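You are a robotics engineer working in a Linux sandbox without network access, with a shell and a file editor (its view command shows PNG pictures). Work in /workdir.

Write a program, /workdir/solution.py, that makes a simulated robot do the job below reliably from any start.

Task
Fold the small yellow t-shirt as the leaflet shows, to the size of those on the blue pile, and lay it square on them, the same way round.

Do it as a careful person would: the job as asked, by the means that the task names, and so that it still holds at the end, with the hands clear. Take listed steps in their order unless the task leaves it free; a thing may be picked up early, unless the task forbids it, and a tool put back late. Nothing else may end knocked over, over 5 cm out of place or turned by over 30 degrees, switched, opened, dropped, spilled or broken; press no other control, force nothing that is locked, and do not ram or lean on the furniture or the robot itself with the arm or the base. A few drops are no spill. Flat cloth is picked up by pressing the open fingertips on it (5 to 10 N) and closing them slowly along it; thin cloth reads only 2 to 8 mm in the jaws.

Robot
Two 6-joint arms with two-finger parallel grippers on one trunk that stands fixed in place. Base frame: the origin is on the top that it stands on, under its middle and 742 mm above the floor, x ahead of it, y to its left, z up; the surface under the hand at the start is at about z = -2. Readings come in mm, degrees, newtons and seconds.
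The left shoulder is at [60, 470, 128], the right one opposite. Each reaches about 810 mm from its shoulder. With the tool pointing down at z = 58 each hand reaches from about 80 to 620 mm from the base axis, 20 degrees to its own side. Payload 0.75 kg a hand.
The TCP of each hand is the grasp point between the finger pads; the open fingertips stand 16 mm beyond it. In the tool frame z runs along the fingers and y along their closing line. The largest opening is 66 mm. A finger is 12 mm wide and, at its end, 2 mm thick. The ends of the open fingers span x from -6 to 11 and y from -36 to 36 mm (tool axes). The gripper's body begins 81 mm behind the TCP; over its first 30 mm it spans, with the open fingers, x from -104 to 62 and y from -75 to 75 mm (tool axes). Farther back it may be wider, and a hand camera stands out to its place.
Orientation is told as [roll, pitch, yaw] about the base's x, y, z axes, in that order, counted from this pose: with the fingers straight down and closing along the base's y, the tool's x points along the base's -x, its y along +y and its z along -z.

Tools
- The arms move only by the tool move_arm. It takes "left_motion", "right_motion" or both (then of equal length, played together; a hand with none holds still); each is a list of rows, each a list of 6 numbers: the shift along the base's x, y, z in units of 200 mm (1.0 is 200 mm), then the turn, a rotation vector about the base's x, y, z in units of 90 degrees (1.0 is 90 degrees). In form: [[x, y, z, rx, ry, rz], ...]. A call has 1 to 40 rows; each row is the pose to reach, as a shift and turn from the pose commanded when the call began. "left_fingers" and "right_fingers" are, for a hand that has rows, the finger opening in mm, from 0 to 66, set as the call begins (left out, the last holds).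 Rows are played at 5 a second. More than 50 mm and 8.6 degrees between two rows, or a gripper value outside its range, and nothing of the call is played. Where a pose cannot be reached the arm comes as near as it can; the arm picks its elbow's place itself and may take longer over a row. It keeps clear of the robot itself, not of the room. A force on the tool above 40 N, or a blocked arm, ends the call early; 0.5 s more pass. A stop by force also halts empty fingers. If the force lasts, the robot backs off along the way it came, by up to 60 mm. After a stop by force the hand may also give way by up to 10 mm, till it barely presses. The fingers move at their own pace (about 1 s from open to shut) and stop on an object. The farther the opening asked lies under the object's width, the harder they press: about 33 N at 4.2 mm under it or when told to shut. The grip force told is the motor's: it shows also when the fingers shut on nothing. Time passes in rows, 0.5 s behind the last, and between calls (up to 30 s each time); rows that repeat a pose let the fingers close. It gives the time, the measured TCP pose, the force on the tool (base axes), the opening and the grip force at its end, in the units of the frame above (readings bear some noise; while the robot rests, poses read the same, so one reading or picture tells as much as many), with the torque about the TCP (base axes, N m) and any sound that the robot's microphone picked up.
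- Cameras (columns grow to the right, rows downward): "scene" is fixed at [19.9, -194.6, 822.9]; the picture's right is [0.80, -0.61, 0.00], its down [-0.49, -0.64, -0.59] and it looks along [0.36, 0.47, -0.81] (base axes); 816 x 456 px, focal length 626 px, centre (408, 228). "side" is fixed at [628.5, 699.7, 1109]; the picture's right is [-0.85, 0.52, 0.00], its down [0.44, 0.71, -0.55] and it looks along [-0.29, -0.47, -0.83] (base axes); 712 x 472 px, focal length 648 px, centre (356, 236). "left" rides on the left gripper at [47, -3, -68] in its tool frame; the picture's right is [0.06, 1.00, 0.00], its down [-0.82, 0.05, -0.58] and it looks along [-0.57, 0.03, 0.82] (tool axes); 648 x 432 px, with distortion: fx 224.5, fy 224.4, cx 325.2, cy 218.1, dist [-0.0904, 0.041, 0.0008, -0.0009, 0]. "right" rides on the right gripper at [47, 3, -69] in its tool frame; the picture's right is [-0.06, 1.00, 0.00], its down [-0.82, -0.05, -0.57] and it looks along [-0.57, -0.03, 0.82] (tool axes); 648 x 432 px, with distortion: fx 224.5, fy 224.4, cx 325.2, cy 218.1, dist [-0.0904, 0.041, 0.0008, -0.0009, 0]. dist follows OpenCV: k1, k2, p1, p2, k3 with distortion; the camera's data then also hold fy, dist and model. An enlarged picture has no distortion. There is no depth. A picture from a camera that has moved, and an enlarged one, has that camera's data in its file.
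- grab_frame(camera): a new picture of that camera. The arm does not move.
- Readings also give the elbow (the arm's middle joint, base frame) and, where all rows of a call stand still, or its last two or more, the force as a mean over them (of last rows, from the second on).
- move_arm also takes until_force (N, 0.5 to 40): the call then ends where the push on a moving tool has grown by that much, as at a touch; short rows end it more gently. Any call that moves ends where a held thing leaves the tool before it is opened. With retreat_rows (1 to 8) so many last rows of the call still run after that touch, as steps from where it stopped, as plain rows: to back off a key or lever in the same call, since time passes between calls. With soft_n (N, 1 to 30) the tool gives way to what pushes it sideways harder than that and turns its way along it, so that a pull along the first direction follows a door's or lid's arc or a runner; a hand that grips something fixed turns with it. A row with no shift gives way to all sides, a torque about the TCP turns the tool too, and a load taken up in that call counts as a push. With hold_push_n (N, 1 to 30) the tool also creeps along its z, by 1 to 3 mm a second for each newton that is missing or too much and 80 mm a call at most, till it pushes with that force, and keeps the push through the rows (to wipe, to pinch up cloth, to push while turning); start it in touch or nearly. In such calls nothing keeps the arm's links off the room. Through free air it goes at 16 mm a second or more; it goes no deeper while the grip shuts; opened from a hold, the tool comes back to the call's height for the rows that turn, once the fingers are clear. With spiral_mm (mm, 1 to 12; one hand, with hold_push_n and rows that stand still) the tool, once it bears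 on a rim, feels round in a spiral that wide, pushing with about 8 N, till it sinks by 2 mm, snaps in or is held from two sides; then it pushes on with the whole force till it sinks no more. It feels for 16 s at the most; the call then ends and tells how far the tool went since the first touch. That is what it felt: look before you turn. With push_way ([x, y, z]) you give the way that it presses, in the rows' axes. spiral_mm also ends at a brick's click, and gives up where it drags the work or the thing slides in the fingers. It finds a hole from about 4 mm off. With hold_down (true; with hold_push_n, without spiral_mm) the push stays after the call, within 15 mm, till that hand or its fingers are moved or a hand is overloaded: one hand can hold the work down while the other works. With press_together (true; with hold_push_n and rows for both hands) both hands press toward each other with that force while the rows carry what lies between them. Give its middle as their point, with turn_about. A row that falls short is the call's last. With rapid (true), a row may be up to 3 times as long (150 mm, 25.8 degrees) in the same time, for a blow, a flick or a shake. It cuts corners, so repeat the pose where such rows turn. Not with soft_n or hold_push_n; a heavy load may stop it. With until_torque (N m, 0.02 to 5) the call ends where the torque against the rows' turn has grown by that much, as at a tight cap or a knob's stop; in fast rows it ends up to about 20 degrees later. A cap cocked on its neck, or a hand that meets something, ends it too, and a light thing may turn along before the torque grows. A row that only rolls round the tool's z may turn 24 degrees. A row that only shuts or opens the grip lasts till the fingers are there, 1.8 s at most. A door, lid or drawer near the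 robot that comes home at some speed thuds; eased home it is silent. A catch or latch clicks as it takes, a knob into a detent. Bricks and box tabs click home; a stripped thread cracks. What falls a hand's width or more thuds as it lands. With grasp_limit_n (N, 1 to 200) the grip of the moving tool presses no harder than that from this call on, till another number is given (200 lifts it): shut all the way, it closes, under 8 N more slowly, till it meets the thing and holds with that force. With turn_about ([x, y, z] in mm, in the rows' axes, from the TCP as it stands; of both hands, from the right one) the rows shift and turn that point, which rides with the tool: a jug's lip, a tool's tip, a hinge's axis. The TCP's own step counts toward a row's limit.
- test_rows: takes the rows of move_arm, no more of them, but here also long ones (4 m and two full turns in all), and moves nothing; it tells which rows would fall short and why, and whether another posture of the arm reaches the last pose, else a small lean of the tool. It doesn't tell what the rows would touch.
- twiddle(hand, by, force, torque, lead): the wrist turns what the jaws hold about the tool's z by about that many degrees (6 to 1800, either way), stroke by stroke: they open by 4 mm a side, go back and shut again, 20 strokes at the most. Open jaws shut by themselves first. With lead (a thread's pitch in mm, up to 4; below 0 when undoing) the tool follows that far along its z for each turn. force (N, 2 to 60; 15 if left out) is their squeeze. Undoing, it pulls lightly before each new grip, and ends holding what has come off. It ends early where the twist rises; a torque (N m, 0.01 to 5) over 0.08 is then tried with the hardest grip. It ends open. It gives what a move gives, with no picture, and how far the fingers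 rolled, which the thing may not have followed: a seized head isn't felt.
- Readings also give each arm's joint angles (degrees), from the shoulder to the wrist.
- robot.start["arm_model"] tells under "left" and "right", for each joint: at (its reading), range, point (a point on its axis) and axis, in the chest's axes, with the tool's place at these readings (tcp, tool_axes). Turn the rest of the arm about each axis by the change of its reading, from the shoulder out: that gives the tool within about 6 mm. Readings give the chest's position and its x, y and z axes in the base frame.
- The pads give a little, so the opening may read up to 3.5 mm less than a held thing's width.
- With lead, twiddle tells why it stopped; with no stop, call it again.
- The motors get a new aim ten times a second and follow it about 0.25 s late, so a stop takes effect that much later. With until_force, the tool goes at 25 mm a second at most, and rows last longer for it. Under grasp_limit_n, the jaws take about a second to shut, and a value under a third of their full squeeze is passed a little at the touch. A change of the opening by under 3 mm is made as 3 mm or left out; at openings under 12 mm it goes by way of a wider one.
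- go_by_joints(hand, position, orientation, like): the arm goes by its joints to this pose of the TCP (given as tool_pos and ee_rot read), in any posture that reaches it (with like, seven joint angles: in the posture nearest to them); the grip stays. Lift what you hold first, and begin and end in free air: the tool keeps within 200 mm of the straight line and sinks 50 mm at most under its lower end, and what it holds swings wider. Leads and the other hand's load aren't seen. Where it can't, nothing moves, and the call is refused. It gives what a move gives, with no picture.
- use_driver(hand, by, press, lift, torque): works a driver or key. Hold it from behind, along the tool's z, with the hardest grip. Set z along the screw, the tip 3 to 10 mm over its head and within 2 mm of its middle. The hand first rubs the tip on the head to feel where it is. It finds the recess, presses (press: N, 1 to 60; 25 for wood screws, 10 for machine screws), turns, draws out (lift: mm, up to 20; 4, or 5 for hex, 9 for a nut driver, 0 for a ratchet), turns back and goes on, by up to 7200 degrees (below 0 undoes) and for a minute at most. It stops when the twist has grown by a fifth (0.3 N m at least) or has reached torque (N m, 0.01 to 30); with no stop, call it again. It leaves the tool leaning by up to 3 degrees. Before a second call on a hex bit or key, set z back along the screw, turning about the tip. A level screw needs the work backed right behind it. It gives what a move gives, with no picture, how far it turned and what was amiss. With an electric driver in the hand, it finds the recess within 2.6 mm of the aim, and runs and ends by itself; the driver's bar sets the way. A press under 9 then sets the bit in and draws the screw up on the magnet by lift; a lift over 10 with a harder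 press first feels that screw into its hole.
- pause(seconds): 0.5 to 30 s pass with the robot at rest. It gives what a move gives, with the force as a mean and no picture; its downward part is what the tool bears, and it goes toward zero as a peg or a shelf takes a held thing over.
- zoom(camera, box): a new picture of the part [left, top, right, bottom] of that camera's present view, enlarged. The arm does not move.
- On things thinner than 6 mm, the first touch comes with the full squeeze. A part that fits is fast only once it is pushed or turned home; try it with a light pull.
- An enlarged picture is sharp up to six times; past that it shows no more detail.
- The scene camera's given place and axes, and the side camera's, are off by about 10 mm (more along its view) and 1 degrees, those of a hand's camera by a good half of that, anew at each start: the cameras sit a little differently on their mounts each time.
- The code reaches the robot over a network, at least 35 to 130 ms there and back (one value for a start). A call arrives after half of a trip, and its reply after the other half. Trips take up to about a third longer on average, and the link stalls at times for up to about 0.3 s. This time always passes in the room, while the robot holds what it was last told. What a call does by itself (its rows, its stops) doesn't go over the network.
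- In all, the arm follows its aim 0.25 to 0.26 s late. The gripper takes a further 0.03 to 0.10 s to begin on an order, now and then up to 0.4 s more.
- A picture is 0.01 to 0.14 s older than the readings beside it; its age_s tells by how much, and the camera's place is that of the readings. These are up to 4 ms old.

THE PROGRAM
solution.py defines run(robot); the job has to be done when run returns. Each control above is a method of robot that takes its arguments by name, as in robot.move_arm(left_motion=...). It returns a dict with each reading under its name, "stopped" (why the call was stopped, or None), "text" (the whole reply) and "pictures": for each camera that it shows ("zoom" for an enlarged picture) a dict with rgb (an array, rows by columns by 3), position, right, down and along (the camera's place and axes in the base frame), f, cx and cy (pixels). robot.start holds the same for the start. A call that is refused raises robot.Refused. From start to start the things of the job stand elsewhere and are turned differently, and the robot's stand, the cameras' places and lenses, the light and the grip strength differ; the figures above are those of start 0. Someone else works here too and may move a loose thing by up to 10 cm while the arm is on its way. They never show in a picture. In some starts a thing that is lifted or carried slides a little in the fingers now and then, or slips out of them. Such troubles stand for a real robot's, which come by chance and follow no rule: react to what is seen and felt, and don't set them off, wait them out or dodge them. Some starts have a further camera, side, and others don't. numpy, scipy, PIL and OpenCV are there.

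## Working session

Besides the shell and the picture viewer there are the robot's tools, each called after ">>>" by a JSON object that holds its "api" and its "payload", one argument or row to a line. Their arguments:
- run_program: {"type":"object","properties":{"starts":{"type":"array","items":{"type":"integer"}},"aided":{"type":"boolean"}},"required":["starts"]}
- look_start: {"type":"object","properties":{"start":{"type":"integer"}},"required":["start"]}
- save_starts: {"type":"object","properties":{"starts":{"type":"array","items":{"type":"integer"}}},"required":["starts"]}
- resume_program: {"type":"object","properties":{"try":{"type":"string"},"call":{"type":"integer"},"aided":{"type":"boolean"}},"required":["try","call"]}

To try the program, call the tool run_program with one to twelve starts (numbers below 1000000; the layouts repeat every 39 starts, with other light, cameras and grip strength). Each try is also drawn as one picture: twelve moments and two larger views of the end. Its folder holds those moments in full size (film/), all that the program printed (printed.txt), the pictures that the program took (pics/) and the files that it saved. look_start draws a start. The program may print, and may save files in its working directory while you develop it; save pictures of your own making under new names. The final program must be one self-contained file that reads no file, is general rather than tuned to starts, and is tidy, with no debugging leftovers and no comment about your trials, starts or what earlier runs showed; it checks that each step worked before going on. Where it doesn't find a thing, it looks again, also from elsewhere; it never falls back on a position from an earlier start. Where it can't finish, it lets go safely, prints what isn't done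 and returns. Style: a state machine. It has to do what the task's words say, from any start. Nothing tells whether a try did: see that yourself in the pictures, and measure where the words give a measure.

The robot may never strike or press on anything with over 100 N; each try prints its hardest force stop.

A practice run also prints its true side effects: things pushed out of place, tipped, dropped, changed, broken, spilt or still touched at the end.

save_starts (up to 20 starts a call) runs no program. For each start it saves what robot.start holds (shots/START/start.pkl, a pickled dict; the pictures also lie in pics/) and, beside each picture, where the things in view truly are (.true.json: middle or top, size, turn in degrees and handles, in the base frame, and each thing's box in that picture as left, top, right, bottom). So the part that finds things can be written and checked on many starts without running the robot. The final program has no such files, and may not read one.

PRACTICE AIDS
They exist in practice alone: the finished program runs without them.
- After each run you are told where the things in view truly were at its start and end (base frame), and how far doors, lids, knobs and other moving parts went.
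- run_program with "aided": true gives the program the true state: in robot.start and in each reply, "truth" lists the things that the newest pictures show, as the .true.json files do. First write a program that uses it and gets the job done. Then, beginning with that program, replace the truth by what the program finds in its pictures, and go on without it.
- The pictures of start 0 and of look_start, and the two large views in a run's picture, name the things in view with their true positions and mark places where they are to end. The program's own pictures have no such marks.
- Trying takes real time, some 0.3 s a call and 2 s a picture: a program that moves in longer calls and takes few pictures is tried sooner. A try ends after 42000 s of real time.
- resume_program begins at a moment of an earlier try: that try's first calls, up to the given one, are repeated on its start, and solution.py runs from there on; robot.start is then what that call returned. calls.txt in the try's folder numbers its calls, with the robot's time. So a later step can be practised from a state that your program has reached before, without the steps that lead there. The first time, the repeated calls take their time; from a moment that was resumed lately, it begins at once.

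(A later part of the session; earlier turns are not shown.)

```bash
cd /workdir && sed -n 250,590p src/80_job.py
```

```text
            held = self.leaflet.local(self.hands.middle())
            self.hands.go({hand: path[2:-1] for hand, path in paths.items()}, step=20, until_force=13)
            angle = bearing(self.hands.tips("left") - self.hands.tips("right")) - np.pi / 2
            self.set_leaflet(Frame(Frame(self.hands.middle(), angle).place(-held), angle))
        finally:
            self.hands.nudge(dict.fromkeys(HANDS, 0), 50, grasp_limit_n=200)
            self.hands.go({hand: [shifted(hand, self.arms.joints(hand), extra - 75 * self.arms.aim(hand)[1][:, 2])
                                  for extra in ([0, 0, 0], [-100, 0, 80])] for hand in HANDS})
        self.hands.travel({hand: [parked(hand)] for hand in HANDS}, OPEN)
        self.look_at_leaflet()

    # ------------------------------------------------------------ spreading the shirt out

    def look(self, height=4.0):
        """The shirt from above, looked for farther afield if it is not in the middle."""
        views, aside = [], -40 * np.sign(self.pile.frame.origin[1])
        for x, y in ((245, 155), (330, 400), (180, 170)):
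            self.hands.travel({hand: [looking(hand, np.array([x, aside + SIDE[hand] * y, 0]), 450,
                                              -SIDE[hand] * np.pi / 2)] for hand in HANDS}, OPEN)
            views += [self.hands.view(hand) for hand in HANDS]
            mask, seen = self.shirt_in(views, self.planner.table + height)
            if mask.sum() > 4000 and ((grown(mask, 3) & ~seen).sum() < 50 or len(views) == 6):
                self.sight = Sight(Outline(MAP, mask), mosaic(views, MAP, self.planner.table + height), views)
                self.watch_pile(views)
                return self.sight.cloth
        raise Trouble("the shirt is not found")

    def shirt_in(self, views, z):
        """The cells of the map that are yellow in all the views that show them well, and those shown."""
        mask, seen = True, False
        for view in views:
            image, clear = view.colours(MAP, z)
            clear &= unit(view.position - at_height(MAP.xy, z))[..., 2] > 0.62
            mask, seen = mask & (is_yellow(image) | ~clear), seen | clear
        if self.leaflet:
            u, v = np.moveaxis(self.leaflet.local(MAP.xy), -1, 0)
            mask &= (u < 70) | (abs(v) > 1.3 * CARD_HALF_WIDTH)
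        return grown(ndimage.binary_fill_holes(grown(largest_part(grown(mask & seen, -1)), 7)), -6), seen

    def print_shows(self, below=np.inf):
        """Whether the print on the chest shows, no farther from the hem than this."""
        inner = grown(self.sight.cloth.mask, -4) & (self.hem.local(MAP.xy)[..., 0] < below)
        foreign = ~is_yellow(self.sight.image) & (self.sight.image[..., 2] > 0.22)
        return grown(inner & foreign, -1).sum() > 25

    def assess(self):
        """Looks at how the shirt lies and chooses the step that opens it further."""
        self.rounds += 1
        if self.rounds > MOST_ROUNDS:
            return self.finish
        begun, tried = bool(self.folded), self.steps_since(self.string_out, self.turn_over, self.fold_side).count
        self.undone, self.folded = "the shirt is not spread out", []
        cloth = self.look()
        self.hem, likeness = find_hem(cloth)
        if self.failures > 1 or tried(self.spread_by_sleeves) > 2:
            return self.string_out
        if self.steps[-1] in (self.spread_by_ends, self.spread_by_sleeves):
            self.hung_square = 94000 < cloth.area < 116000 and likeness > 0.85
        if cloth.area < 85000 and likeness > 0.55 and self.steps[-1] == self.spread_by_ends and not self.failures:
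            return self.lay_by_hem
        if begun or cloth.area < 85000 or likeness < 0.75:
            return self.spread_by_ends if self.far_pairs() and tried(self.spread_by_ends) < 3 else self.string_out
        right_way_round = self.hem.along @ self.pile.frame.along < 0
        if self.print_shows(self.hem.local(cloth.rim)[:, 0].max() - 40) == right_way_round:
            return self.turn_over
        if right_way_round and self.lies_flat():
            return self.assess if self.make_way(need_of_side(self.pile_side(), False), 4.0) else self.fold_side
        if self.steps[-1] != self.lay_by_hem:
            return self.lay_by_hem
        left, right = self.sleeve_tips().values()
        if norm(left.point - right.point) > 2 * HALF_HEM and tried(self.spread_by_sleeves) < 2:
            return self.spread_by_sleeves
        return self.lay_by_hem if tried(self.lay_by_hem) < 2 else self.string_out

    def lies_flat(self):
        """Whether the shirt has its full size and the shoulders lie where they should, as far as the table goes.

        More is asked of a shirt that has not hung square from its cuffs, whose front may be shifted against its back.
        """
        cloth, shoulders = self.sight.cloth, self.hem.place(both_sides(along_polyline(HALF_BODY[1:], 15)))
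        over_edge = np.maximum(0, self.far_edge.local(shoulders)[:, 0])
        return (cloth.area > (130000 if self.hung_square else 136000) - 100 * self.rounds
                and (cloth.depth(shoulders) + over_edge).min() > -25)

    def ground(self, hand, point, reach=8):
        """The height of what cloth lies on around this point: the table, the pile or an arm's foot plate."""
        boxes = [self.planner.things["pile"], *(box for box in ROBOT_PARTS if box.half[2] < 20)]
        return max([self.hands.level[hand], *(box.middle[2] + box.half[2] for box in boxes
                                              if box_distance(box, at_height(point, box.middle[2])) < reach)])

    def on_cloth(self, hand, grasp, strict=1.0, lean=(0.0, 0.0)):
        return Stop(at_height(grasp.point, self.ground(hand, grasp.point)), grasp.ridge, strict, True, lean)

    def pinch(self, paths, opening):
        cloth = self.sight.cloth
        nearest = {hand: cloth.rim[norm(cloth.rim - forward(hand, path[0])[0][:2]).argmin()]
                   for hand, path in paths.items()}
        return self.hands.pinch(paths, opening, {hand: cloth.inward(point)[0] for hand, point in nearest.items()})

    def corner(self, tip):
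        inward = self.sight.cloth.inward(tip)[0]
        inset = min((14, 26, 38), key=lambda inset: self.crowded(tip + inset * inward) + 3 * inset)
        return Grasp(tip + inset * inward, bearing(inward))

    def crowded(self, point, wanted=22):
        room = min(ROOM.sample(np.minimum(self.room.tall, self.room.low), point),
                   *(norm(point - SHOULDER[hand][:2]) - 150 for hand in HANDS))
        return min(200.0, 5 * max(0.0, wanted - room))

    def sleeve_tips(self, upward=-0.2):
        """The outermost corners of the sleeves, lower or upper, by the hand on whose side they lie."""
        cloth, hem = self.sight.cloth, self.hem
        sides = {hand: SIDE[hand] * np.sign(hem.across[1]) for hand in HANDS}
        return {hand: self.corner(cloth.farthest(side * hem.across + upward * hem.along, hem.place((320, side * 200)), 120))
                for hand, side in sides.items()}

    def far_pairs(self):
        """Pairs of sharp corners so far apart that they are ends of the shirt, other than those last held."""
        pairs, corners = [], [(self.corner(tip), share) for tip, share in self.sight.cloth.tips()]
        for (a, share_a), (b, share_b) in itertools.permutations(corners, 2):
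            span, leftness = norm(a.point - b.point), unit(a.point - b.point)[1]
            again = sum(min(norm(a.point - held), norm(b.point - held)) < 70 for held in self.last_held) == 2
            if span > self.least_span and not again and leftness > -0.2:
                cost = 400 * (share_a + share_b) + self.crowded(a.point) + self.crowded(b.point) - span - 20 * leftness
                pairs.append((cost, {"left": a, "right": b}))
        return [pair for _, pair in sorted(pairs, key=lambda found: found[0])]

    def rope_stops(self, hand, start, ridge, place):
        """Lifts the shirt clear from the start and draws it out along the table."""
        side = place.left * SIDE[hand]
        reach = place.frame.place((0, -270 * side)) - SHOULDER[hand][:2]
        too_far = max(0.0, norm(reach) - 615)
        top = at_height(SHOULDER[hand][:2] + reach - too_far * unit(reach), 535)
        end = at_height(min((place.frame.place((0, v * side)) for v in np.linspace(too_far + 265, 200, 12)),
                            key=lambda point: self.crowded(point, 50) // 50), 40)
        self.last_held, self.least_span, self.tail = [], 410, top[:2]
        return [Stop(point, ridge, 0.02) for point in [*between(start, top, 7), top, *between(top, end, 9)]]

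    def hang_from(self, grasps, straight_up=70):
        """Hangs the shirt from the first of these corners in reach and lays it down lengthwise, away from the pile."""
        first = "left" if self.pile.frame.origin[1] < 0 else "right"

        def plan(option):
            grasp, hand, place = option
            down = self.on_cloth(hand, grasp, 0.5)
            rising = between(down.point, down.point + straight_up * UP, straight_up // 70)
            stops = [down, *(Stop(point, grasp.ridge, 0.5) for point in rising),
                     *self.rope_stops(hand, rising[-1], grasp.ridge, place)]
            return self.hands.plan_anew({hand: stops}, 36)[0]

        paths = first_possible(plan, itertools.product(grasps, (first, OTHER[first]), self.places["rope"][:3]))
        self.hands.go(self.pinch(paths, 36), step=70)
        self.hands.let_go(paths)
        return self.assess

    def string_out(self):
        """Takes the corner that sticks out most, or that hung lowest, so that an end of the shirt comes out."""
        cloth = self.sight.cloth
        tips = sorted(cloth.tips(), key=lambda tip: self.crowded(self.corner(tip[0]).point) + (
            -norm(tip[0] - cloth.core()) if self.tail is None else 300 * tip[1] + norm(tip[0] - self.tail)))
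        return self.hang_from([self.corner(tip) for tip, _ in tips[max(0, self.failures - 2):] + tips])

    def turn_over(self):
        """Takes the sleeve next to the pile over to the other side, which turns the shirt face down."""
        self.hang_from([self.sleeve_tips(0.4)["left" if self.pile.frame.origin[1] > 0 else "right"]])
        self.least_span = 320
        return self.assess

    def lay_stops(self, place, ridges, gap, lay):
        """Lowers the hanging shirt so that it trails behind the hands and ends flat at the place."""
        flat = max(24, lay.hang - lay.trail + 20)
        track = [*np.linspace((lay.trail + 50, lay.hang + 50), (38, flat), 10), (8, 9)]
        pairs = [abreast(place.frame.place((u, 0)), leftward(place.left * place.frame.across), gap,
                         self.planner.table + z, ridges, 0.1 if z > 150 else 1.0, lay.lean * place.frame.along * (z < 150))
                 for u, z in track]
        for hand, stop in itertools.chain(*(pair.items() for pair in pairs)):
            stop.point[2] = max(stop.point[2], self.ground(hand, stop.point, 25) + 9)
        return pairs

    def plan_lift(self, grasps, place, gap, lay, lean=(0.0, 0.0)):
        """Plans the whole of picking up two corners, drawing them apart and laying the shirt at the place."""
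        line = grasps["left"].point - grasps["right"].point
        start = np.r_[grasps["right"].point + line / 2, leftward(line), min(gap, norm(line)), 70]
        end = np.r_[place.frame.place((lay.trail + 20, 0)), leftward(place.left * place.frame.across), gap, lay.hang + 50]
        ridges = {hand: grasps[hand].ridge - start[2] for hand in HANDS}
        shares = np.linspace(0, 1, 7)[:, None] ** [1.6, 1.6, 1.3, 1, 0.8]
        stops = [{hand: self.on_cloth(hand, grasps[hand], 1.0, lean) for hand in HANDS}]
        stops += [abreast(x[:2], *x[2:], ridges, 0.1) for x in start + shares * (end - start)]
        stops += self.lay_stops(place, ridges, lay.gap, lay)
        paths = self.hands.plan_anew(by_hand(stops), lay.opening)[0]
        return {hand: path[:9] for hand, path in paths.items()}, ridges, place

    def lay_down(self, place, ridges, gap, lay):
        stops = self.lay_stops(place, ridges, gap, lay)
        self.hands.go(first_possible(lambda first: self.hands.plan_on(by_hand(stops[first:])), range(3)), step=60)
        self.hands.settle({hand: stop.point for hand, stop in stops[-1].items()})
        self.last_held = [self.hands.tips(hand)[:2] for hand in HANDS]
        self.least_span, self.tail = 375, place.frame.place((lay.trail + 100, 0))
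        self.hands.let_go(HANDS)
        return self.assess

    def spread_by_ends(self):
        return self.spread(self.far_pairs()[:4])

    def spread_by_sleeves(self):
        return self.spread([self.sleeve_tips()])

    def spread(self, pairs):
        """Hangs the shirt between the first of these pairs of corners in reach and lays it down broadside."""
        def plan(option):
            grasps, place = option
            return self.plan_lift(grasps, place, min(norm(grasps["left"].point - grasps["right"].point) - 15, 420), SPREAD)

        try:
            paths, ridges, place = first_possible(plan, itertools.product(pairs, self.places["spread"][:8]))
        except NoWay:
            return self.string_out
        paths = self.pinch(paths, SPREAD.opening)
        self.hands.go({hand: [*path[:-1], 0.85 * path[-2] + 0.15 * path[-1]] for hand, path in paths.items()}, step=70)
        self.hands.draw_apart({hand: path[-1] for hand, path in paths.items()})
        return self.lay_down(place, ridges, min(self.hands.gap() + 2, SPREAD.gap), SPREAD)

    def lay_by_hem(self):
        """Hangs the shirt from the hem's corners and lays it flat, the same side up."""
        cloth, hem, grasps = self.sight.cloth, self.hem, {}
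        for hand in HANDS:
            side = SIDE[hand] * np.sign(hem.across[1])
            outward = unit(side * hem.across - hem.along)
            corner = cloth.farthest(outward, hem.place((0, side * HALF_HEM)), 45)
            grasps[hand] = Grasp(corner - 11 * outward, hem.angle + side * np.pi / 4)
        try:
            paths, ridges, place = first_possible(
                lambda place: self.plan_lift(grasps, place, FLAT.gap - 20, FLAT, 0.4 * hem.along), self.places["flat"][:5])
        except NoWay:
            return self.spread_by_sleeves
        paths = self.pinch(paths, FLAT.opening)
        gap = min(self.hands.gap() + 12, FLAT.gap)
        self.hands.go({hand: path[:-1] for hand, path in paths.items()}, step=70)
        return self.lay_down(place, ridges, gap, FLAT)

    # ------------------------------------------------------------ folding

    def arc(self, hand, start, end, fold, ridge):
        """Stops that take a pinched edge over from start to end."""
        half, level = (end - start) / 2, self.hands.level[hand]
        return [Stop(at_height(start + half * (1 - np.cos(angle)),
                               level + fold.height * angle / np.pi + (35 + fold.rise * norm(half)) * np.sin(angle)),
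                     ridge, 1.0, False, (0.6 * np.cos(angle) - 0.3) * unit(half)) for angle in between(0, np.pi, 8)]

    def share_out(self, points, way, opening):
        """Joint paths for the easiest way to share out these points among the hands."""
        plans = []
        for hands in itertools.permutations(HANDS, len(points)):
            try:
                paths, cost = self.hands.plan_anew({hand: way(hand, point) for hand, point in zip(hands, points)}, opening)
            except NoWay:
                continue
            plans.append((cost, {hand: paths[hand] for hand in hands}))
        if not plans:
            raise NoWay("the hands cannot get at the shirt where it lies")
        return min(plans, key=lambda plan: plan[0])[1]

    def plan_fold(self, moves, way, fold):
        ridge = bearing(normal(way))
        paths = self.share_out(moves, lambda hand, move: [
            self.on_cloth(hand, Grasp(move.start, ridge), move.strict),
            *self.arc(hand, move.start, move.end, fold, ridge)], fold.opening)
        return paths, dict(zip(paths, moves))

    def fold_over(self, options, way, fold):
        """Folds the cloth that way by the first of these sets of moves that is in reach.

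        A sleeve comes farther with an outstretched arm and with a thick pinch, so the hand then stops sooner.
        One that is pinched askew does not turn over: it is laid in doubled, and simply let go.
        """
        hands = self.hands
        paths, moves = first_possible(lambda moves: self.plan_fold(moves, way, fold), options)
        self.pinch(paths, fold.opening)
        arcs, askew = {}, [hand for hand in moves if moves[hand].sleeve and abs(heading(hands.ridge(hand)) @ way) > 0.64]
        for hand, move in moves.items():
            miss = hands.tips(hand)[:2] - move.start
            reach, thickness = norm(move.start - SHOULDER[hand][:2]), min(self.arms.opening(hand), 5)
            sooner = 60 if hand in askew else move.sleeve * (0.09 * (reach - 450) + 9 * (thickness - 3))
            arcs[hand] = self.arc(hand, move.start + miss, move.end + miss - (2 * (miss @ way) + sooner) * way,
                                  fold._replace(height=fold.height + 8 * (hand in askew)), hands.ridge(hand))
        hands.go(hands.plan_on(arcs), step=35)
        hands.settle({hand: stops[-1].point for hand, stops in arcs.items()})
        hands.let_uncurl([hand for hand in paths if hand not in askew], fold.release, way)
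        if askew:
            hands.let_go(askew)

    def draw(self, now, goal, low, high):
        """Draws what lies between these corners of a frame to the goal, pressed at two places of its leading edge."""
        middle = (low + high) / 2
        way = unit(now.local(goal.place(middle)) - middle)
        rim = along_polyline([low, (high[0], low[1]), high, (low[0], high[1]), low], 4)
        ahead, aside = (rim - middle) @ way, (rim - middle) @ normal(way)
        frames = [Frame(x[:2], x[2]) for x in np.linspace(
            [*now.place(middle), now.angle], [*goal.place(middle), now.angle + wrap(goal.angle - now.angle)], 4)]

        track = np.stack([frame.place(rim - middle) for frame in frames], 1)
        ahead -= 8 * (short_of(35, self.room.low, track) + short_of(30, self.room.tall, track))

        def plan(back):
            spots = [rim[np.argmax(ahead - 4 * abs(aside - side * max(64, 0.76 * aside.max())))] - middle - back * way
                     for side in (1, -1)]
            return self.share_out(spots, lambda hand, spot: [
                self.on_cloth(hand, Grasp(frame.place(spot + k * np.sign(spot @ normal(way)) * normal(way)),
                                          frame.angle + bearing(way)), 0.2) for k, frame in enumerate(frames)], 36)

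        self.hands.drag(first_possible(plan, (0, 35)), 36)

    def could_fold(self, frame, need):
        """Whether the hands could go from where they pinch to where they let go with the shirt at this frame."""
        with contextlib.suppress(NoWay):
            for starts, ends in zip(need.pairs, need.ends):
                self.plan_fold(list(map(Move, frame.place(starts), frame.place(ends))), frame.along, HEM_FOLD)
            return True
        return False

    def make_way(self, need, worth=0.7):
        """Draws the shirt to where the next step has more room, if there is such a place."""
        for goal in self.room.better(self.hem, need, worth if self.could_fold(self.hem, need) else -np.inf)[:6]:
            with contextlib.suppress(NoWay):
                if self.could_fold(goal, need):
                    self.draw(self.hem, goal, need.body.min(0) + (25, 28), need.body.max(0) - (50, 28))
                    self.hem = goal
                    return True
        return False

    def pile_side(self):
        return np.sign(self.hem.local(self.pile.frame.origin)[1])

    def cuff(self, side):
        """Where to pinch the sleeve's end, clear of the things around it."""
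        cloth = self.sight.cloth
        u, v = self.hem.local(cloth.rim).T
        room = ROOM.sample(np.minimum(self.room.tall, self.room.low + 10), cloth.rim)
        return cloth.inside(cloth.rim[np.argmax(side * v - 0.2 * abs(u - 335)
                                                - 1.5 * np.maximum(0, 22 - room))], 10)
```

```bash
cd /workdir && cat src/65_room.py src/70_hands.py
```

```text
# ---------------------------------------------------------------- the other things on the table

MAP = Grid((-180, -520), (600, 560), 1.5)
CARD_LEAN, CARD_HALF_WIDTH, CARD_HEIGHT = 28 * DEG, 210.0, 265.0


def middle_of_drawings(views, frame, table):
    """Where along the leaflet's foot its row of yellow drawings has its middle."""
    across, up = np.meshgrid(np.arange(-550, 550, 2.0), np.arange(160, 260, 2.0))
    face = at_height(frame.place(np.stack([up * np.sin(CARD_LEAN), across], -1)), table + up * np.cos(CARD_LEAN))
    yellow, seen = 0, 0
    for view in views:
        image, clear = view.colours_at(face)
        yellow, seen = yellow + (is_yellow(image) & clear), seen + clear
    drawn = across[0, (yellow > 0.5 * seen + 0.6).sum(0) > 2]
    return (drawn[0] + drawn[-1]) / 2 if len(drawn) and abs(np.ptp(drawn) - 378) < 35 else np.inf


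def find_leaflet(views, points, table):
    """The frame at the middle of the leaflet's foot, pointing to its back, from points on its print."""
    height = points[:, 2] - table
    points = points[(height > 12) & (height < CARD_HEIGHT) & (points[:, 0] > 250) & (norm(points) < 900)]
    setback, high = (points[:, 2] - table) * np.tan(CARD_LEAN), points[:, 2] > table + 60
    if high.sum() < 30:
        return None
    votes = []
    for angle in np.arange(-50, 50) * DEG:
        feet = np.sort((points[:, :2] @ heading(angle) - setback)[high])
        counts = np.searchsorted(feet, feet + 12) - np.arange(len(feet))
        votes.append((counts.max(), angle, feet[counts.argmax()] + 6))
    _, angle, foot = max(votes)
    frame = Frame(foot * heading(angle), angle)
    u, v = frame.local(points).T
    middle = middle_of_drawings(views, frame, table) - 10
    on_card = (abs(u - setback) < 10) & (abs(v - middle) < CARD_HALF_WIDTH)
    if on_card.sum() < 50 or np.ptp(points[on_card, 2]) < 80:
        return None
    slope, shift = np.polyfit(v[on_card], (u - setback)[on_card], 1)
    return Frame(frame.place((shift + slope * middle, middle)), angle - slope)


def leaflet_box(frame, table):
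    axes = spin(2, frame.angle) @ spin(1, CARD_LEAN)
    return Box(at_height(frame.origin, table) + axes @ [60, 0, 150], axes, (60, CARD_HALF_WIDTH + 10, 155))


def find_pile(views, z, before=None):
    """The pile's top as a block, from views that have the whole of it between them."""
    blue, seen = 0, 0
    for view in views:
        image, clear = view.colours(MAP, z)
        blue, seen = blue + (is_blue(image) & clear), seen + clear
    mask = ndimage.binary_fill_holes(largest_part(grown(grown(grown(blue > 0.7 * seen, 2), -5), 3)))
    if not 25000 < mask.sum() * MAP.cell ** 2 < 70000:
        return None
    outline = Outline(MAP, mask)
    corners = cv2.boxPoints(cv2.minAreaRect(np.float32(outline.rim)))
    frame = Frame(corners.mean(0), bearing(max(np.diff(corners, axis=0), key=norm)))
    if before:
        return fit_block(outline, frame.angle + np.pi * (frame.along @ before.frame.along < 0))
    u, v = frame.local(outline.points).T
    shade = np.log(mosaic(views, MAP, z)[..., 2] + 0.02)
    lines = abs(cv2.GaussianBlur(shade, (0, 0), 1.5) - cv2.GaussianBlur(shade, (0, 0), 4))[mask]

    def collar_signs(depth):
        """The collar's end has sloping shoulders, and the collar's seams show near it."""
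        return np.log(lines[(depth > 18) & (depth < 60) & (abs(v) < 50)].mean()) - 2 * np.log((depth < 16).sum())

    turned = collar_signs(u - u.min()) > collar_signs(u.max() - u)
    return fit_block(outline, frame.angle + np.pi * turned)


def with_rim(pile):
    """The pile with the rounded rim that lies around its top."""
    return pile._replace(frame=Frame(pile.frame.place((-2.5, 0)), pile.frame.angle), length=pile.length + 5, width=pile.width + 5)


def height_of(block, points):
    """The height of a folded thing's top, from the points in space that lie on it."""
    u, v = block.frame.local(points).T
    on_top = (u > 15) & (u < block.length - 25) & (abs(v) < block.width / 2 - 15) & (abs(points[:, 2] - 50) < 50)
    return np.median(points[on_top, 2]) if on_top.sum() >= 5 else None


def pile_under(view, pile, z):
    """Where the pile has got to under the shirt, from what still shows of its rim."""
    image, clear = view.colours(MAP, z)
    shirt = convex(largest_part(grown(is_yellow(image) & clear, -1)))
    rim = Outline(MAP, largest_part(grown(grown(shirt | is_blue(image) & clear, 3), -3))).rim[::3]
    shows = Outline(MAP, shirt).depth(rim) < -5

    def moved(x):
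        return Frame(Frame(middle_of(pile) + x[:2], pile.frame.angle + x[2] / 100).place((-pile.length / 2, 0)),
                     pile.frame.angle + x[2] / 100)

    def misfit(x):
        u, v = moved(x).local(rim).T
        depth = np.minimum.reduce([u, pile.width / 2 - abs(v), pile.length - 0.35 * abs(abs(v) - 48) - u])
        return np.r_[np.where(shows, depth, np.maximum(depth, 0)), np.tile(x / 8, 200)]

    return pile._replace(frame=moved(least_squares(misfit, np.zeros(3), loss="soft_l1", f_scale=3).x))


def find_collar(image, block):
    """How far from a folded shirt's middle the dark arcs of its collar lie."""
    shade = np.log(image[..., 0] + 0.02)
    dark = np.clip(cv2.GaussianBlur(shade, (0, 0), 3) - cv2.GaussianBlur(shade, (0, 0), 0.8), -0.04, 0.04) / 0.04
    dark *= grown(is_yellow(image), -2)
    tried = np.array(list(itertools.product(range(-14, 15, 2), range(-44, 45, 2), range(36, 57, 5), range(42, 59, 4))))
    arc = heading(np.linspace(115, 245, 21) * DEG).T
    plainness = np.mean([MAP.sample(dark, block.frame.place(tried[:, None, :2] + (block.length, 0)
                                                            + (tried[:, None, 2:] - band) * arc))
                         for band in (0, 11)], (0, 2))
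    return tried[plainness.argmax(), 1]


def convex(mask):
    if not mask.any():
        raise Trouble("the shirt is not found")
    return MAP.fill(cv2.convexHull(np.float32(MAP.xy[mask]))[:, 0])


def pile_box(pile, top):
    return Box(at_height(middle_of(pile), top - 50), spin(2, pile.frame.angle), (pile.length / 2 + 3, pile.width / 2 + 5, 50))


def find_far_edge(views, table):
    """The frame, pointing outward, on the straight line ahead across which the colour changes most."""
    grid = Grid((200, -420), (680, 420), 3.0)
    image = mosaic(views, grid, table)
    bare = ~grown(is_yellow(image) | is_blue(image) | (image.sum(-1) < 0.1), 4)
    xy, colours, steps = grid.xy[bare], np.log(image[bare] + 0.02), []
    colours += 3 * (colours - colours.mean(1, keepdims=True))
    for angle in np.arange(-25, 26) * DEG:
        strips = np.clip((xy @ heading(angle) - 340) / 3, 0, 90).astype(int)
        means = np.array([np.bincount(strips, channel, 91) for channel in colours.T]) / (np.bincount(strips, None, 91) + 1)
        step = norm((means[:, 5:-1] - means[:, 1:-5]).T)
        steps.append((step.max(), angle, 350 + 3 * step.argmax()))
    _, angle, distance = max(steps)
    return Frame(distance * heading(angle), angle)


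# ---------------------------------------------------------------- what the hands can do

# The way of a hand that lets a fold go: share of the opening along the jaws, way onward, and rise.
UNCURLING = [(0.25, 0, 2), (0.5, 0, 4), (0.5, 3, 6), (0.5, 20, 22), (0.5, 25, 55)]


def parked(hand):
    return inverse(hand, np.array([280, SIDE[hand] * 420, 260.0]), tool_axes(-SIDE[hand] * 0.3))


def looking(hand, target, distance, yaw):
    """Joints with which the hand's camera has the target in the middle of its clear view."""
    for lean in sorted(np.arange(-30, 60, 3) * DEG, key=abs):
        axes = tool_axes(yaw, lean, azimuth(hand, target))
        q = inverse(hand, target - axes @ ([47, 0, -84] + distance * np.array([-0.14, 0, 0.99])), axes)
        if joint_room(q) > 0.08:
            return q
    raise NoWay("the camera cannot be brought there")


def give(hand, point):
    """How far the soft arm has to aim beyond a surface to press on it with about 8 N."""
    return norm(point[:2] - SHOULDER[hand][:2]) / 48


def between(first, last, count):
    return np.linspace(first, last, count + 1)[1:]


class Hands:
    """Travels, looks, pinches cloth, carries it and lets it go."""

    def __init__(self, robot):
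        self.arms, self.planner = Arms(robot), Planner()
        self.holding, self.level, self.fingers, self.white = set(), {}, {}, {}

    def joints(self):
        return {hand: self.arms.joints(hand) for hand in HANDS}

    def tips(self, hand):
        return self.arms.pose(hand)[0]

    def ridge(self, hand):
        """The bearing of the ridge of cloth between the jaws."""
        return bearing(self.arms.aim(hand)[1][:, 1]) - np.pi / 2

    def go(self, paths, fingers=None, **options):
        """Plays joint paths; returns whether they ended at the force asked for."""
        fault = self.arms.play(paths, fingers, **options)
        if fault and ("until_force" not in options or "left the tool" in fault or "reach" in fault):
            raise Trouble(fault)
        for hand in self.holding:
            if self.arms.opening(hand) < 0.5:
                raise Trouble("the %s hand holds nothing" % hand)
        return bool(fault)

    def nudge(self, shifts, fingers=None, **options):
        return self.go({hand: [shifted(hand, self.arms.joints(hand), shift)]
                        for hand, shift in shifts.items()}, fingers, **options)

    def travel(self, ways, fingers=None):
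        """Takes empty hands through free air to the first joints of their ways, and on along these."""
        start = self.joints()
        paths = self.planner.free_way(start, {**start, **{hand: way[0] for hand, way in ways.items()}})
        self.go({hand: [*paths[hand][1:], *way[1:]] for hand, way in ways.items()}, fingers, step=90)
        for hand in ways:
            self.arms.hangs_free(hand)

    def plan_on(self, ways):
        now = self.joints()
        return self.planner.plan(ways, now, {hand: now[hand] for hand in HANDS if hand not in ways})[0]

    def plan_anew(self, ways, opening):
        return self.planner.plan(ways, {}, {hand: parked(hand) for hand in HANDS if hand not in ways}, opening)

    def view(self, hand):
        view = self.arms.view(hand)
        view.clear, view.white = ~grown(self.fingers[hand], 4), self.white[hand]
        return view

    def hover(self, postures, opening):
        """Brings hands above these postures, parks an idle one, and gives what each lags by."""
        ways = {hand: [parked(hand)] * 2 for hand in HANDS if hand not in self.holding}
        ways.update({hand: [shifted(hand, q, height * UP) for height in (80, 35)] for hand, q in postures.items()})
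        self.travel(ways, dict.fromkeys(postures, opening))
        return {hand: (forward(hand, q)[0] - self.tips(hand)) * [1, 1, 0] for hand, q in postures.items()}

    def press(self, postures, opening):
        """Sets the open fingertips down at these postures till they press with 5 N or a little more."""
        lag = self.hover(postures, opening)
        depth = {hand: give(hand, self.tips(hand)) for hand in postures}
        self.go({hand: [shifted(hand, q, lag[hand] + z * UP) for z in (18, 9, 4, 5 - depth[hand])]
                 for hand, q in postures.items()})
        for _ in range(16):
            light = [hand for hand in postures if self.arms.force(hand)[2] < 5]
            if not light:
                return
            self.nudge({hand: -0.4 * depth[hand] * UP for hand in light})
        raise Trouble("the fingers feel nothing under them")

    def pinch(self, paths, opening, inward):
        """Pinches up cloth at the beginning of the paths, or farther inward; gives the rest of the paths."""
        empty = list(paths)
        for deeper in (0, 11, 24):
            self.press({hand: shifted(hand, paths[hand][0], at_height(deeper * inward[hand], 0.0))
                        for hand in empty}, opening)
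            if self.arms.play({hand: [self.arms.joints(hand)] for hand in empty}, 0, hold_push_n=5):
                self.nudge(dict.fromkeys(empty, 0), 0)
            else:
                for hand in empty:
                    self.arms.pressed(hand, give(hand, self.tips(hand)))
            self.holding |= {hand for hand in empty if self.arms.opening(hand) >= 0.7}
            empty = [hand for hand in empty if hand not in self.holding]
            if not empty:
                return {hand: path[1:] for hand, path in paths.items()}
            self.nudge(dict.fromkeys(empty, 45 * UP))
        self.nudge(dict.fromkeys(paths, 15 * UP))
        self.let_go(paths)
        raise Trouble("the pinch caught nothing")

    def drag(self, paths, opening):
        """Presses the fingertips on the cloth and keeps them pressed along the paths."""
        self.press({hand: path[0] for hand, path in paths.items()}, opening)
        beyond = {hand: self.arms.aim(hand)[0] - forward(hand, path[0])[0] for hand, path in paths.items()}
        self.go({hand: [shifted(hand, q, beyond[hand]) for q in path[1:]] for hand, path in paths.items()},
                step=14, hold_push_n=2)
        for hand in paths:
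            self.arms.pressed(hand, 0.6 * give(hand, self.tips(hand)))
        self.nudge(dict.fromkeys(paths, 70 * UP))

    def eased_apart(self, postures, points):
        """Both hands' joints near these postures, with the fingertips at the points and room between the arms."""
        first = np.concatenate([shifted(hand, q, point - forward(hand, q)[0]) for hand, q, point in zip(HANDS, postures, points)])
        low, high = np.tile(JOINT_LOW, 2), np.tile(JOINT_HIGH, 2)

        def misfit(x):
            arms = list(zip(HANDS, x.reshape(2, 6)))
            gap = min(gap_between(*(body(hand, q - as_read * self.arms.errors[hand][:6], 10) for hand, q in arms))
                      for as_read in (False, True))
            room = np.array([self.planner.clearance(hand, body(hand, q, 10)) for hand, q in arms])
            return np.r_[np.ravel([forward(hand, q)[0] for hand, q in arms]) - np.ravel(points), 25 * (x - first),
                         0.5 * max(0, 18 - gap), np.maximum(0, 5 - room)]

        return least_squares(misfit, np.clip(first, low, high), bounds=(low, high), max_nfev=12).x.reshape(2, 6)

    def settle(self, goals, rounds=2):
        """Makes up for what the soft arms have fallen short of these places by."""
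        for _ in range(rounds):
            misses = {hand: (goal - self.tips(hand)) * [1, 1, 0.6] for hand, goal in goals.items()}
            misses = {hand: miss for hand, miss in misses.items() if norm(miss) > 8 / rounds}
            if misses:
                self.nudge(misses)

    def let_go(self, hands, opening=30.0):
        self.holding -= set(hands)
        self.nudge(dict.fromkeys(hands, 0), opening)
        self.go({hand: [shifted(hand, self.arms.joints(hand), rise * UP - 6 * self.arms.aim(hand)[1][:, 2])
                        for rise in (15, 60)] for hand in hands})

    def jaws_toward(self, hand, way):
        jaws = self.arms.aim(hand)[1][:, 1]
        return np.sign(jaws[:2] @ way) * jaws

    def keep_one_finger(self, hands, opening, way):
        """Changes the opening and moves that way by half as much, so that one finger stays where it presses."""
        change = max(abs(opening - self.arms.opening(hand)) for hand in hands)
        self.go({hand: [shifted(hand, self.arms.joints(hand), share * change / 2 * self.jaws_toward(hand, way))
                        for share in between(0.25, 1, round(change / 20))] for hand in hands}, opening)

    def let_uncurl(self, hands, opening, away):
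        """Opens with one finger going up and the other away, so that the doubled edge can spring straight."""
        self.holding -= set(hands)
        self.nudge(dict.fromkeys(hands, 0), 16)
        paths, widths = {}, {}
        for hand in hands:
            now, jaws = self.arms.joints(hand), self.jaws_toward(hand, away)
            wanted = min(6, self.planner.clearance(hand, body(hand, now, 32)) - 1)
            for widths[hand], room in ((opening, 1), (32, 1), (32, 0.5), (32, 0.25), (32, 0)):
                paths[hand] = [shifted(hand, now, at_height(room * (part * jaws[:2] + on * away), part * abs(jaws[2]) + rise))
                               for part, on, rise in np.multiply(UNCURLING, [widths[hand], 1, 1])]
                if self.planner.clearance(hand, body(hand, np.array(paths[hand]), widths[hand])).min() > wanted:
                    break
        if self.arms.play(paths, widths):
            self.nudge(dict.fromkeys(hands, 50 * UP))

    def middle(self):
        return (self.tips("left") + self.tips("right"))[:2] / 2

    def gap(self):
        return norm((self.tips("left") - self.tips("right"))[:2])

    def draw_apart(self, postures):
        """Goes toward these postures till the cloth between the hands is taut."""
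        for _ in range(3):
            if not self.go({hand: [q] for hand, q in postures.items()}, step=12, until_force=5.5):
                return
            apart = unit(self.tips("left") - self.tips("right"))
            self.nudge({hand: SIDE[hand] * 6 * apart for hand in HANDS})
            if (self.arms.force("right") - self.arms.force("left")) @ apart > 9:
                return
```

```bash
cd /workdir && cat src/10_head.py src/30_view.py src/60_cloth.py src/50_arms.py
```

```text
"""Folds the yellow t-shirt as the leaflet shows and lays it on the blue pile.

Lengths are in mm and in the base frame, angles in radians unless a name says otherwise.
A pose is a pair (point between the fingertips, tool axes as columns).
"""
import contextlib
import itertools
from collections import namedtuple

import cv2
import numpy as np
from scipy import ndimage
from scipy.optimize import least_squares
from scipy.spatial.transform import Rotation
from scipy.stats import theilslopes

HANDS = ("left", "right")
OTHER = {"left": "right", "right": "left"}
SIDE = {"left": 1.0, "right": -1.0}
UP = np.array([0.0, 0.0, 1.0])
DEG = np.pi / 180


# ---------------------------------------------------------------- small geometry

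def norm(v):
    return np.linalg.norm(v, axis=-1)


def unit(v):
    v = np.asarray(v, float)
    return v / (norm(v)[..., None] + 1e-12)


def heading(angle):
    return np.array([np.cos(angle), np.sin(angle)])


def bearing(v):
    return np.arctan2(v[1], v[0])


def normal(v):
    return np.array([-v[1], v[0]])


def wrap(angle):
    return (angle + np.pi) % (2 * np.pi) - np.pi


def at_height(xy, z):
    xy = np.asarray(xy, float)[..., :2]
    return np.concatenate([xy, np.broadcast_to(z, xy.shape[:-1])[..., None]], -1)


def turn(vector):
    return Rotation.from_rotvec(vector).as_matrix()


def turn_between(first, second):
    return Rotation.from_matrix(second @ np.swapaxes(first, -1, -2)).as_rotvec()


# ---------------------------------------------------------------- pictures

class Grid:
    """A map of the table seen from above: rows run along x, columns along y."""

    def __init__(self, low, high, cell):
        self.low, self.cell = np.array(low, float), cell
        self.xy = np.stack(np.meshgrid(*(np.arange(a, b, cell) for a, b in zip(low, high)),
                                       indexing="ij"), -1)
        self.shape = self.xy.shape[:2]

    def pixel(self, xy):
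        return ((np.asarray(xy)[..., :2] - self.low) / self.cell)[..., ::-1]

    def place(self, pixel):
        return self.low + self.cell * np.asarray(pixel)[..., ::-1]

    def sample(self, image, xy):
        index = np.moveaxis(np.atleast_2d(self.pixel(xy))[..., ::-1], -1, 0)
        values = ndimage.map_coordinates(image, index, order=1, mode="nearest", output=float)
        return values.reshape(np.shape(xy)[:-1])

    def fill(self, polygon):
        image = np.zeros(self.shape, np.uint8)
        cv2.fillPoly(image, [np.int32(np.round(self.pixel(polygon) * 16))], 1, shift=4)
        return image > 0


def disc(radius):
    return cv2.getStructuringElement(cv2.MORPH_ELLIPSE, (2 * radius + 1,) * 2)


def grown(mask, radius):
    change = cv2.dilate if radius > 0 else cv2.erode
    return change(mask.astype(np.uint8), disc(abs(radius))) > 0


def largest_part(mask):
    labels, count = ndimage.label(mask)
    if count == 0:
        return mask
    return labels == 1 + np.argmax(np.bincount(labels.ravel())[1:])


class View:
    """A hand camera's picture with the camera's place."""

    def __init__(self, hand, picture, reply):
        self.hand, self.rgb = hand, np.ascontiguousarray(picture["rgb"])
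        self.matrix = np.array([[picture["f"], 0, picture["cx"]],
                                [0, picture.get("fy", picture["f"]), picture["cy"]], [0, 0, 1.0]])
        self.dist = np.array(picture.get("dist", np.zeros(5)), float)
        self.position = np.array(picture["position"], float)
        self.axes = np.column_stack([picture[name] for name in ("right", "down", "along")])
        point, axes = read_pose(reply, hand)
        self.joints = inverse(hand, point, axes)
        self.mount = (axes.T @ (self.position - point), axes.T @ self.axes)
        self.clear, self.white = np.ones(self.rgb.shape[:2], bool), np.full(3, 200.0)

    def correct(self, errors):
        """Moves the camera to its true place, given the joints' offsets and the mount's errors."""
        point, axes = forward(self.hand, self.joints + errors[:6])
        self.position = point + axes @ (self.mount[0] + errors[9:])
        self.axes = axes @ turn(errors[6:9]) @ self.mount[1]

    def project(self, points):
        local = (points - self.position) @ self.axes
        depth = np.maximum(local[..., 2], 1e-3)
        x, y = np.clip(local[..., 0] / depth, -9, 9), np.clip(local[..., 1] / depth, -9, 9)
        k1, k2, p1, p2, k3 = self.dist
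        r = x * x + y * y
        gain = 1 + r * (k1 + r * (k2 + r * k3))
        bent = np.stack([x * gain + 2 * p1 * x * y + p2 * (r + 2 * x * x),
                         y * gain + 2 * p2 * x * y + p1 * (r + 2 * y * y)], -1)
        return np.clip(bent * np.diag(self.matrix)[:2] + self.matrix[:2, 2] - 0.5, -9999, 9999)

    def local_rays(self, pixels):
        pixels = np.float64(pixels).reshape(-1, 1, 2) + 0.5
        flat = cv2.undistortPointsIter(pixels, self.matrix, self.dist, None, None, (3, 30, 1e-9))
        return unit(at_height(flat.reshape(-1, 2), 1.0))

    def on_level(self, pixels, z):
        rays = self.local_rays(pixels) @ self.axes.T
        return (self.position + rays * ((z - self.position[2]) / rays[:, 2])[:, None])[:, :2]

    def laid_on(self, points, *images):
        """The images of this view, laid on a grid of points."""
        pixels = np.float32(self.project(points))
        return [cv2.remap(np.float32(image) if image.dtype == bool else image, pixels, None,
                          cv2.INTER_LINEAR) for image in images]

    def colours_at(self, points):
        """The colours on a grid of points as shares of the table's white, and where they are seen."""
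        image, clear = self.laid_on(points, np.float32((self.rgb + 4.0) / (self.white + 4)), self.clear)
        return image, clear > 0.99

    def colours(self, grid, z):
        return self.colours_at(at_height(grid.xy, z))


def table_white(views):
    pixels = np.concatenate([view.rgb[:170:3, ::3].reshape(-1, 3) for view in views])
    return np.median(pixels[pixels.min(1) >= np.percentile(pixels.min(1), 60)], 0)


def mosaic(views, grid, z):
    """The views joined on the level z, each place taken from those that see it most steeply."""
    total, weights = 0.0, 1e-9
    for view in views:
        image, seen = view.colours(grid, z)
        steepness = unit(at_height(grid.xy, z) - view.position)[..., 2]
        weight = np.minimum(cv2.distanceTransform(np.uint8(seen), cv2.DIST_L2, 3) / 12, 1) * steepness ** 12
        total, weights = total + image * weight[..., None], weights + weight
    return np.float32(total / weights[..., None])


def is_yellow(image):
    red, green, blue = np.moveaxis(cv2.GaussianBlur(image, (0, 0), 0.8), -1, 0)
    return (blue < 0.66 * np.minimum(red, 1.15 * green)) & (red > 0.12)


def is_blue(image):
    red, green, blue = np.moveaxis(cv2.GaussianBlur(image, (0, 0), 0.8), -1, 0)
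    return (blue > 1.35 * red) & (blue > red + 0.12) & (blue > green)



# ---------------------------------------------------------------- the shirt's shape

# The flat shirt in its own frame: u runs from the hem to the collar, v across from the middle.
HALF_HEM, SHIRT_LENGTH = 155.0, 425.0
HALF_BODY = np.array([(0, HALF_HEM), (375, HALF_HEM), (SHIRT_LENGTH, 50)])
HALF_STRIP = np.array([(0, 90), (408, 90), (SHIRT_LENGTH, 50)])
HALF_COLLAR = np.array([(415, 0), (416, 18), (427, 50), (412, 76)])
SLEEVE = np.array([(245, HALF_HEM), (243, 205), (318, 252), (375, HALF_HEM)])


class Frame:
    """A place and a direction on the table."""

    def __init__(self, origin, angle):
        self.origin, self.angle = np.array(origin, float), angle
        self.along, self.across = heading(angle), normal(heading(angle))

    def place(self, local):
        return self.origin + np.asarray(local, float) @ [self.along, self.across]

    def local(self, xy):
        return (np.asarray(xy)[..., :2] - self.origin) @ np.transpose([self.along, self.across])


def along_polyline(corners, step):
    corners = np.asarray(corners, float)
    return np.concatenate([np.linspace(a, b, 1 + int(norm(a - b) / step), endpoint=False)
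                           for a, b in zip(corners, corners[1:])])


def both_sides(half):
    half = np.atleast_2d(half)
    return np.r_[half, half * [1, -1]]


class Outline:
    """What a thing covers of the table."""

    def __init__(self, grid, mask):
        self.grid, self.mask = grid, mask
        self.points = grid.xy[mask]
        self.area = len(self.points) * grid.cell ** 2
        inside, outside = (cv2.distanceTransform(np.uint8(part), cv2.DIST_L2, 5) for part in (mask, ~mask))
        self.field = cv2.GaussianBlur(inside - outside - (mask - 0.5), (0, 0), 1) * grid.cell
        contour = max(cv2.findContours(np.uint8(mask), cv2.RETR_EXTERNAL, cv2.CHAIN_APPROX_NONE)[0], key=len)
        self.rim = grid.place(contour[:, 0])
        self.bends = grid.place(cv2.approxPolyDP(contour, 7 / grid.cell, True)[:, 0])

    def core(self):
        return np.average(self.points, 0, self.field[self.mask] ** 4)

    def depth(self, xy):
        """How far inside the outline these places lie."""
        return self.grid.sample(self.field, xy)

    def inward(self, tip, reach=40):
        """The way into the cloth from a place on its rim, and the share of the cloth around that place."""
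        near = self.points[norm(self.points - tip) < reach]
        return unit(near.mean(0) - tip), len(near) * self.grid.cell ** 2 / (np.pi * reach ** 2)

    def farthest(self, way, around, reach):
        near = self.rim[norm(self.rim - around) < max(reach, norm(self.rim - around).min() + 5)]
        return near[np.argmax(near @ way)]

    def inside(self, near, inset):
        """The place this far inside the rim, where the rim is nearest."""
        edge = self.rim[norm(self.rim - near).argmin()]
        return edge + inset * self.inward(edge, 20)[0]

    def tips(self):
        """The outline's corners, each with the share of cloth around it."""
        shares = [self.inward(bend)[1] for bend in self.bends]
        return [(bend, share) for bend, share in zip(self.bends, shares) if share < 0.43]

    def fit(self, frame, rim, stiffness=10.0):
        """Moves the frame so that these points of its own, a little sheared or widened, lie on the rim.

        Gives the frame and the points' depths.
        """
        def misfit(x):
            bent = rim + np.outer(rim[:, 1], x[3:]) / HALF_HEM
            return np.r_[self.depth(Frame(frame.origin + x[:2], frame.angle + x[2] / 200).place(bent)),
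                         np.tile(x[3:], 20) * stiffness / 10]
        x = least_squares(misfit, np.zeros(5), loss="cauchy", f_scale=3, max_nfev=30).x
        return Frame(frame.origin + x[:2], frame.angle + x[2] / 200), misfit(x)[:len(rim)]


def find_hem(cloth):
    """The frame of the straight end that looks most like the hem, and how well it does (0 to 1)."""
    sides = [along_polyline([(5, side * HALF_HEM), (125, side * HALF_HEM)], 10) for side in (1, -1)]
    end = along_polyline([(0, 5 - HALF_HEM), (0, HALF_HEM)], 10)
    best = (None, 0.0)
    for (a, _), (b, _) in itertools.permutations(cloth.tips(), 2):
        frame = Frame((a + b) / 2, bearing(normal(b - a)))
        if not 250 < norm(a - b) < 345 or cloth.depth(frame.place((80, 0))) < 30:
            continue
        frame, depths = cloth.fit(frame, np.concatenate([*sides, end]), 1.0)
        parts = np.split(np.exp(-(depths / 10) ** 2), [len(sides[0]), 2 * len(sides[0])])
        u, v = frame.local(cloth.rim).T
        beyond = np.maximum(-u, abs(v) - HALF_HEM)[u < 125].max(initial=0)
        likeness = np.prod([part.mean() for part in parts]) ** (1 / 3) * np.exp(-(beyond / 55) ** 4)
        best = max(best, (frame, likeness), key=lambda found: found[1])
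    return best


def find_neck(cloth, hem):
    """How far to the side of the hem's frame the collar's notch lies, and how well the outline fits it (0 to 1)."""
    rim = both_sides(along_polyline(HALF_COLLAR, 7))
    tried = np.array(list(itertools.product(range(-30, 21, 2), range(-40, 41, 2), np.linspace(-0.2, 0.2, 9))))[:, None]
    points = rim + tried[..., :2] + tried[..., 2:] * np.outer(rim[:, 1], (1, 0))
    likeness = np.exp(-(cloth.depth(hem.place(points)) / 3) ** 2).mean(1)
    return tried[likeness.argmax(), 0, 1], likeness.max()


# A folded thing: the frame at the middle of its square end, its size, and how far its outline is off square.
Block = namedtuple("Block", "frame length width bulge dent")


def middle_of(block):
    return block.frame.place((block.length / 2, 0))


def corners_of(block):
    return block.frame.place([(u, side * block.width / 2) for u in (0, block.length) for side in (1, -1)])


def fit_block(outline, angle):
    """Measures a folded shirt whose collar points about that way."""
    frame = Frame(outline.points.mean(0), angle)
    for _ in range(4):
        u, v = frame.local(outline.rim).T
        band = (u > u.min() + 25) & (u < u.max() - 45) & (abs(v) > 40)
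        sides = [band & (v * sign > 0) for sign in (1, -1)]
        if min(side.sum() for side in sides) < 10:
            raise Trouble("it has no straight sides")
        slope = np.mean([theilslopes(v[side][::3], u[side][::3])[0] for side in sides])
        frame = Frame(frame.origin, frame.angle + slope)
    left, right = (np.median(v[side]) for side in sides)
    foot = (u < 0) & (v < left - 20) & (v > right + 20)
    if not foot.any():
        raise Trouble("it has no straight end")
    end = np.median(u[foot])
    beyond = np.maximum.reduce([v - left, right - v, end - u])
    return Block(Frame(frame.place((end, (left + right) / 2)), frame.angle), u.max() - end, left - right,
                 beyond.max(), -beyond[band | foot].min())


# ---------------------------------------------------------------- moving the arms

def in_rows(paths, step, swing):
    """Poses along the hands' joint paths of equal length, no farther apart than step and swing."""
    rows = {hand: [] for hand in paths}
    for k in range(1, max(map(len, paths.values()))):
        for count in itertools.count(2):
            parts = {hand: forward(hand, np.linspace(path[k - 1], path[k], count))
                     for hand, path in paths.items()}
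            if all(norm(np.diff(points, axis=0)).max() <= step
                   and norm(turn_between(axes[:-1], axes[1:])).max() <= swing
                   for points, axes in parts.values()):
                break
        for hand, (points, axes) in parts.items():
            rows[hand] += zip(points[1:], axes[1:])
    return rows


class Arms:
    """Moves the hands to true poses, allowing for the offsets of the joints' readings."""

    def __init__(self, robot):
        self.robot, self.reply = robot, robot.start
        self.errors = {hand: np.zeros(len(ERROR_SPREAD)) for hand in HANDS}
        self.command = {hand: read_pose(self.reply, hand) for hand in HANDS}
        self.doubt = dict.fromkeys(HANDS, 0.2)

    def joints(self, hand):
        return inverse(hand, *self.command[hand]) + self.errors[hand][:6]

    def aim(self, hand):
        return forward(hand, self.joints(hand))

    def pose(self, hand):
        return forward(hand, inverse(hand, *read_pose(self.reply, hand)) + self.errors[hand][:6])

    def force(self, hand):
        return np.array(self.reply[hand + "_ft_force"])

    def opening(self, hand):
        return self.reply[hand + "_gripper_width"]

    def as_read(self, hand, q):
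        """The readings that go with these joints, with the wrist kept off its stops."""
        offsets = self.errors[hand][:6]
        near_stop = (abs(q - offsets)[3:] > WRIST_STOPS).any()
        return (shifted(hand, q, 0.0, offsets - PITCH_MARGIN) if near_stop else q) - offsets

    def play(self, paths, fingers=None, step=45.0, **options):
        """Plays a joint path for each hand named; returns None, or why it ended early."""
        rapid = step > 48
        paths = {hand: np.array([inverse(hand, *self.command[hand]), *(self.as_read(hand, q) for q in path)])
                 for hand, path in paths.items()}
        rows = in_rows(paths, step, (20 if rapid else 8.3) * DEG)
        if rapid:
            options["rapid"] = True
        for hand in rows:
            width = fingers.get(hand) if isinstance(fingers, dict) else fingers
            if width is not None:
                options[hand + "_fingers"] = float(width)
        for begin in range(0, max(map(len, rows.values())), 40):
            for hand, path in rows.items():
                point, axes = self.command[hand]
                options[hand + "_motion"] = [
                    np.r_[(p - point - TCP_TO_TIP * (a - axes)[:, 2]) / 200,
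                          turn_between(axes, a) / (90 * DEG)].tolist()
                    for p, a in path[begin:begin + 40]]
            self.reply = self.robot.move_arm(**options)
            fault, short = self.reply["stopped"], "out of reach" in self.reply["text"]
            for hand, path in rows.items():
                wanted, reached = path[:begin + 40][-1], read_pose(self.reply, hand)
                astray = norm(reached[0] - wanted[0]) > (30 if short else 50)
                self.command[hand] = wanted
                if short or astray or self.reply["stopped"]:
                    self.command[hand], self.doubt[hand] = reached, 2.0
                if astray:
                    fault = fault or "the %s hand did not get there" % hand
            if fault:
                return fault
        return None

    def pressed(self, hand, depth):
        """After the hand has crept to a force: its command lies about this far beyond where it stands."""
        point, axes = self.command[hand]
        beyond = (point - read_pose(self.reply, hand)[0]) @ axes[:, 2]
        self.command[hand] = point + (depth - beyond) * axes[:, 2], axes
        self.doubt[hand] += 0.8

    def hangs_free(self, hand):
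        """In free air the hand stands about where its command is, which tells how far that has crept."""
        (point, axes), (read_point, read_axes) = self.command[hand], read_pose(self.reply, hand)
        self.doubt[hand] = share = self.doubt[hand] / (1 + self.doubt[hand])
        self.command[hand] = point + share * (read_point - point), turn(share * turn_between(axes, read_axes)) @ axes

    def view(self, hand):
        view = View(hand, self.robot.grab_frame(camera=hand)["pictures"][hand], self.reply)
        view.correct(self.errors[hand])
        return view
```

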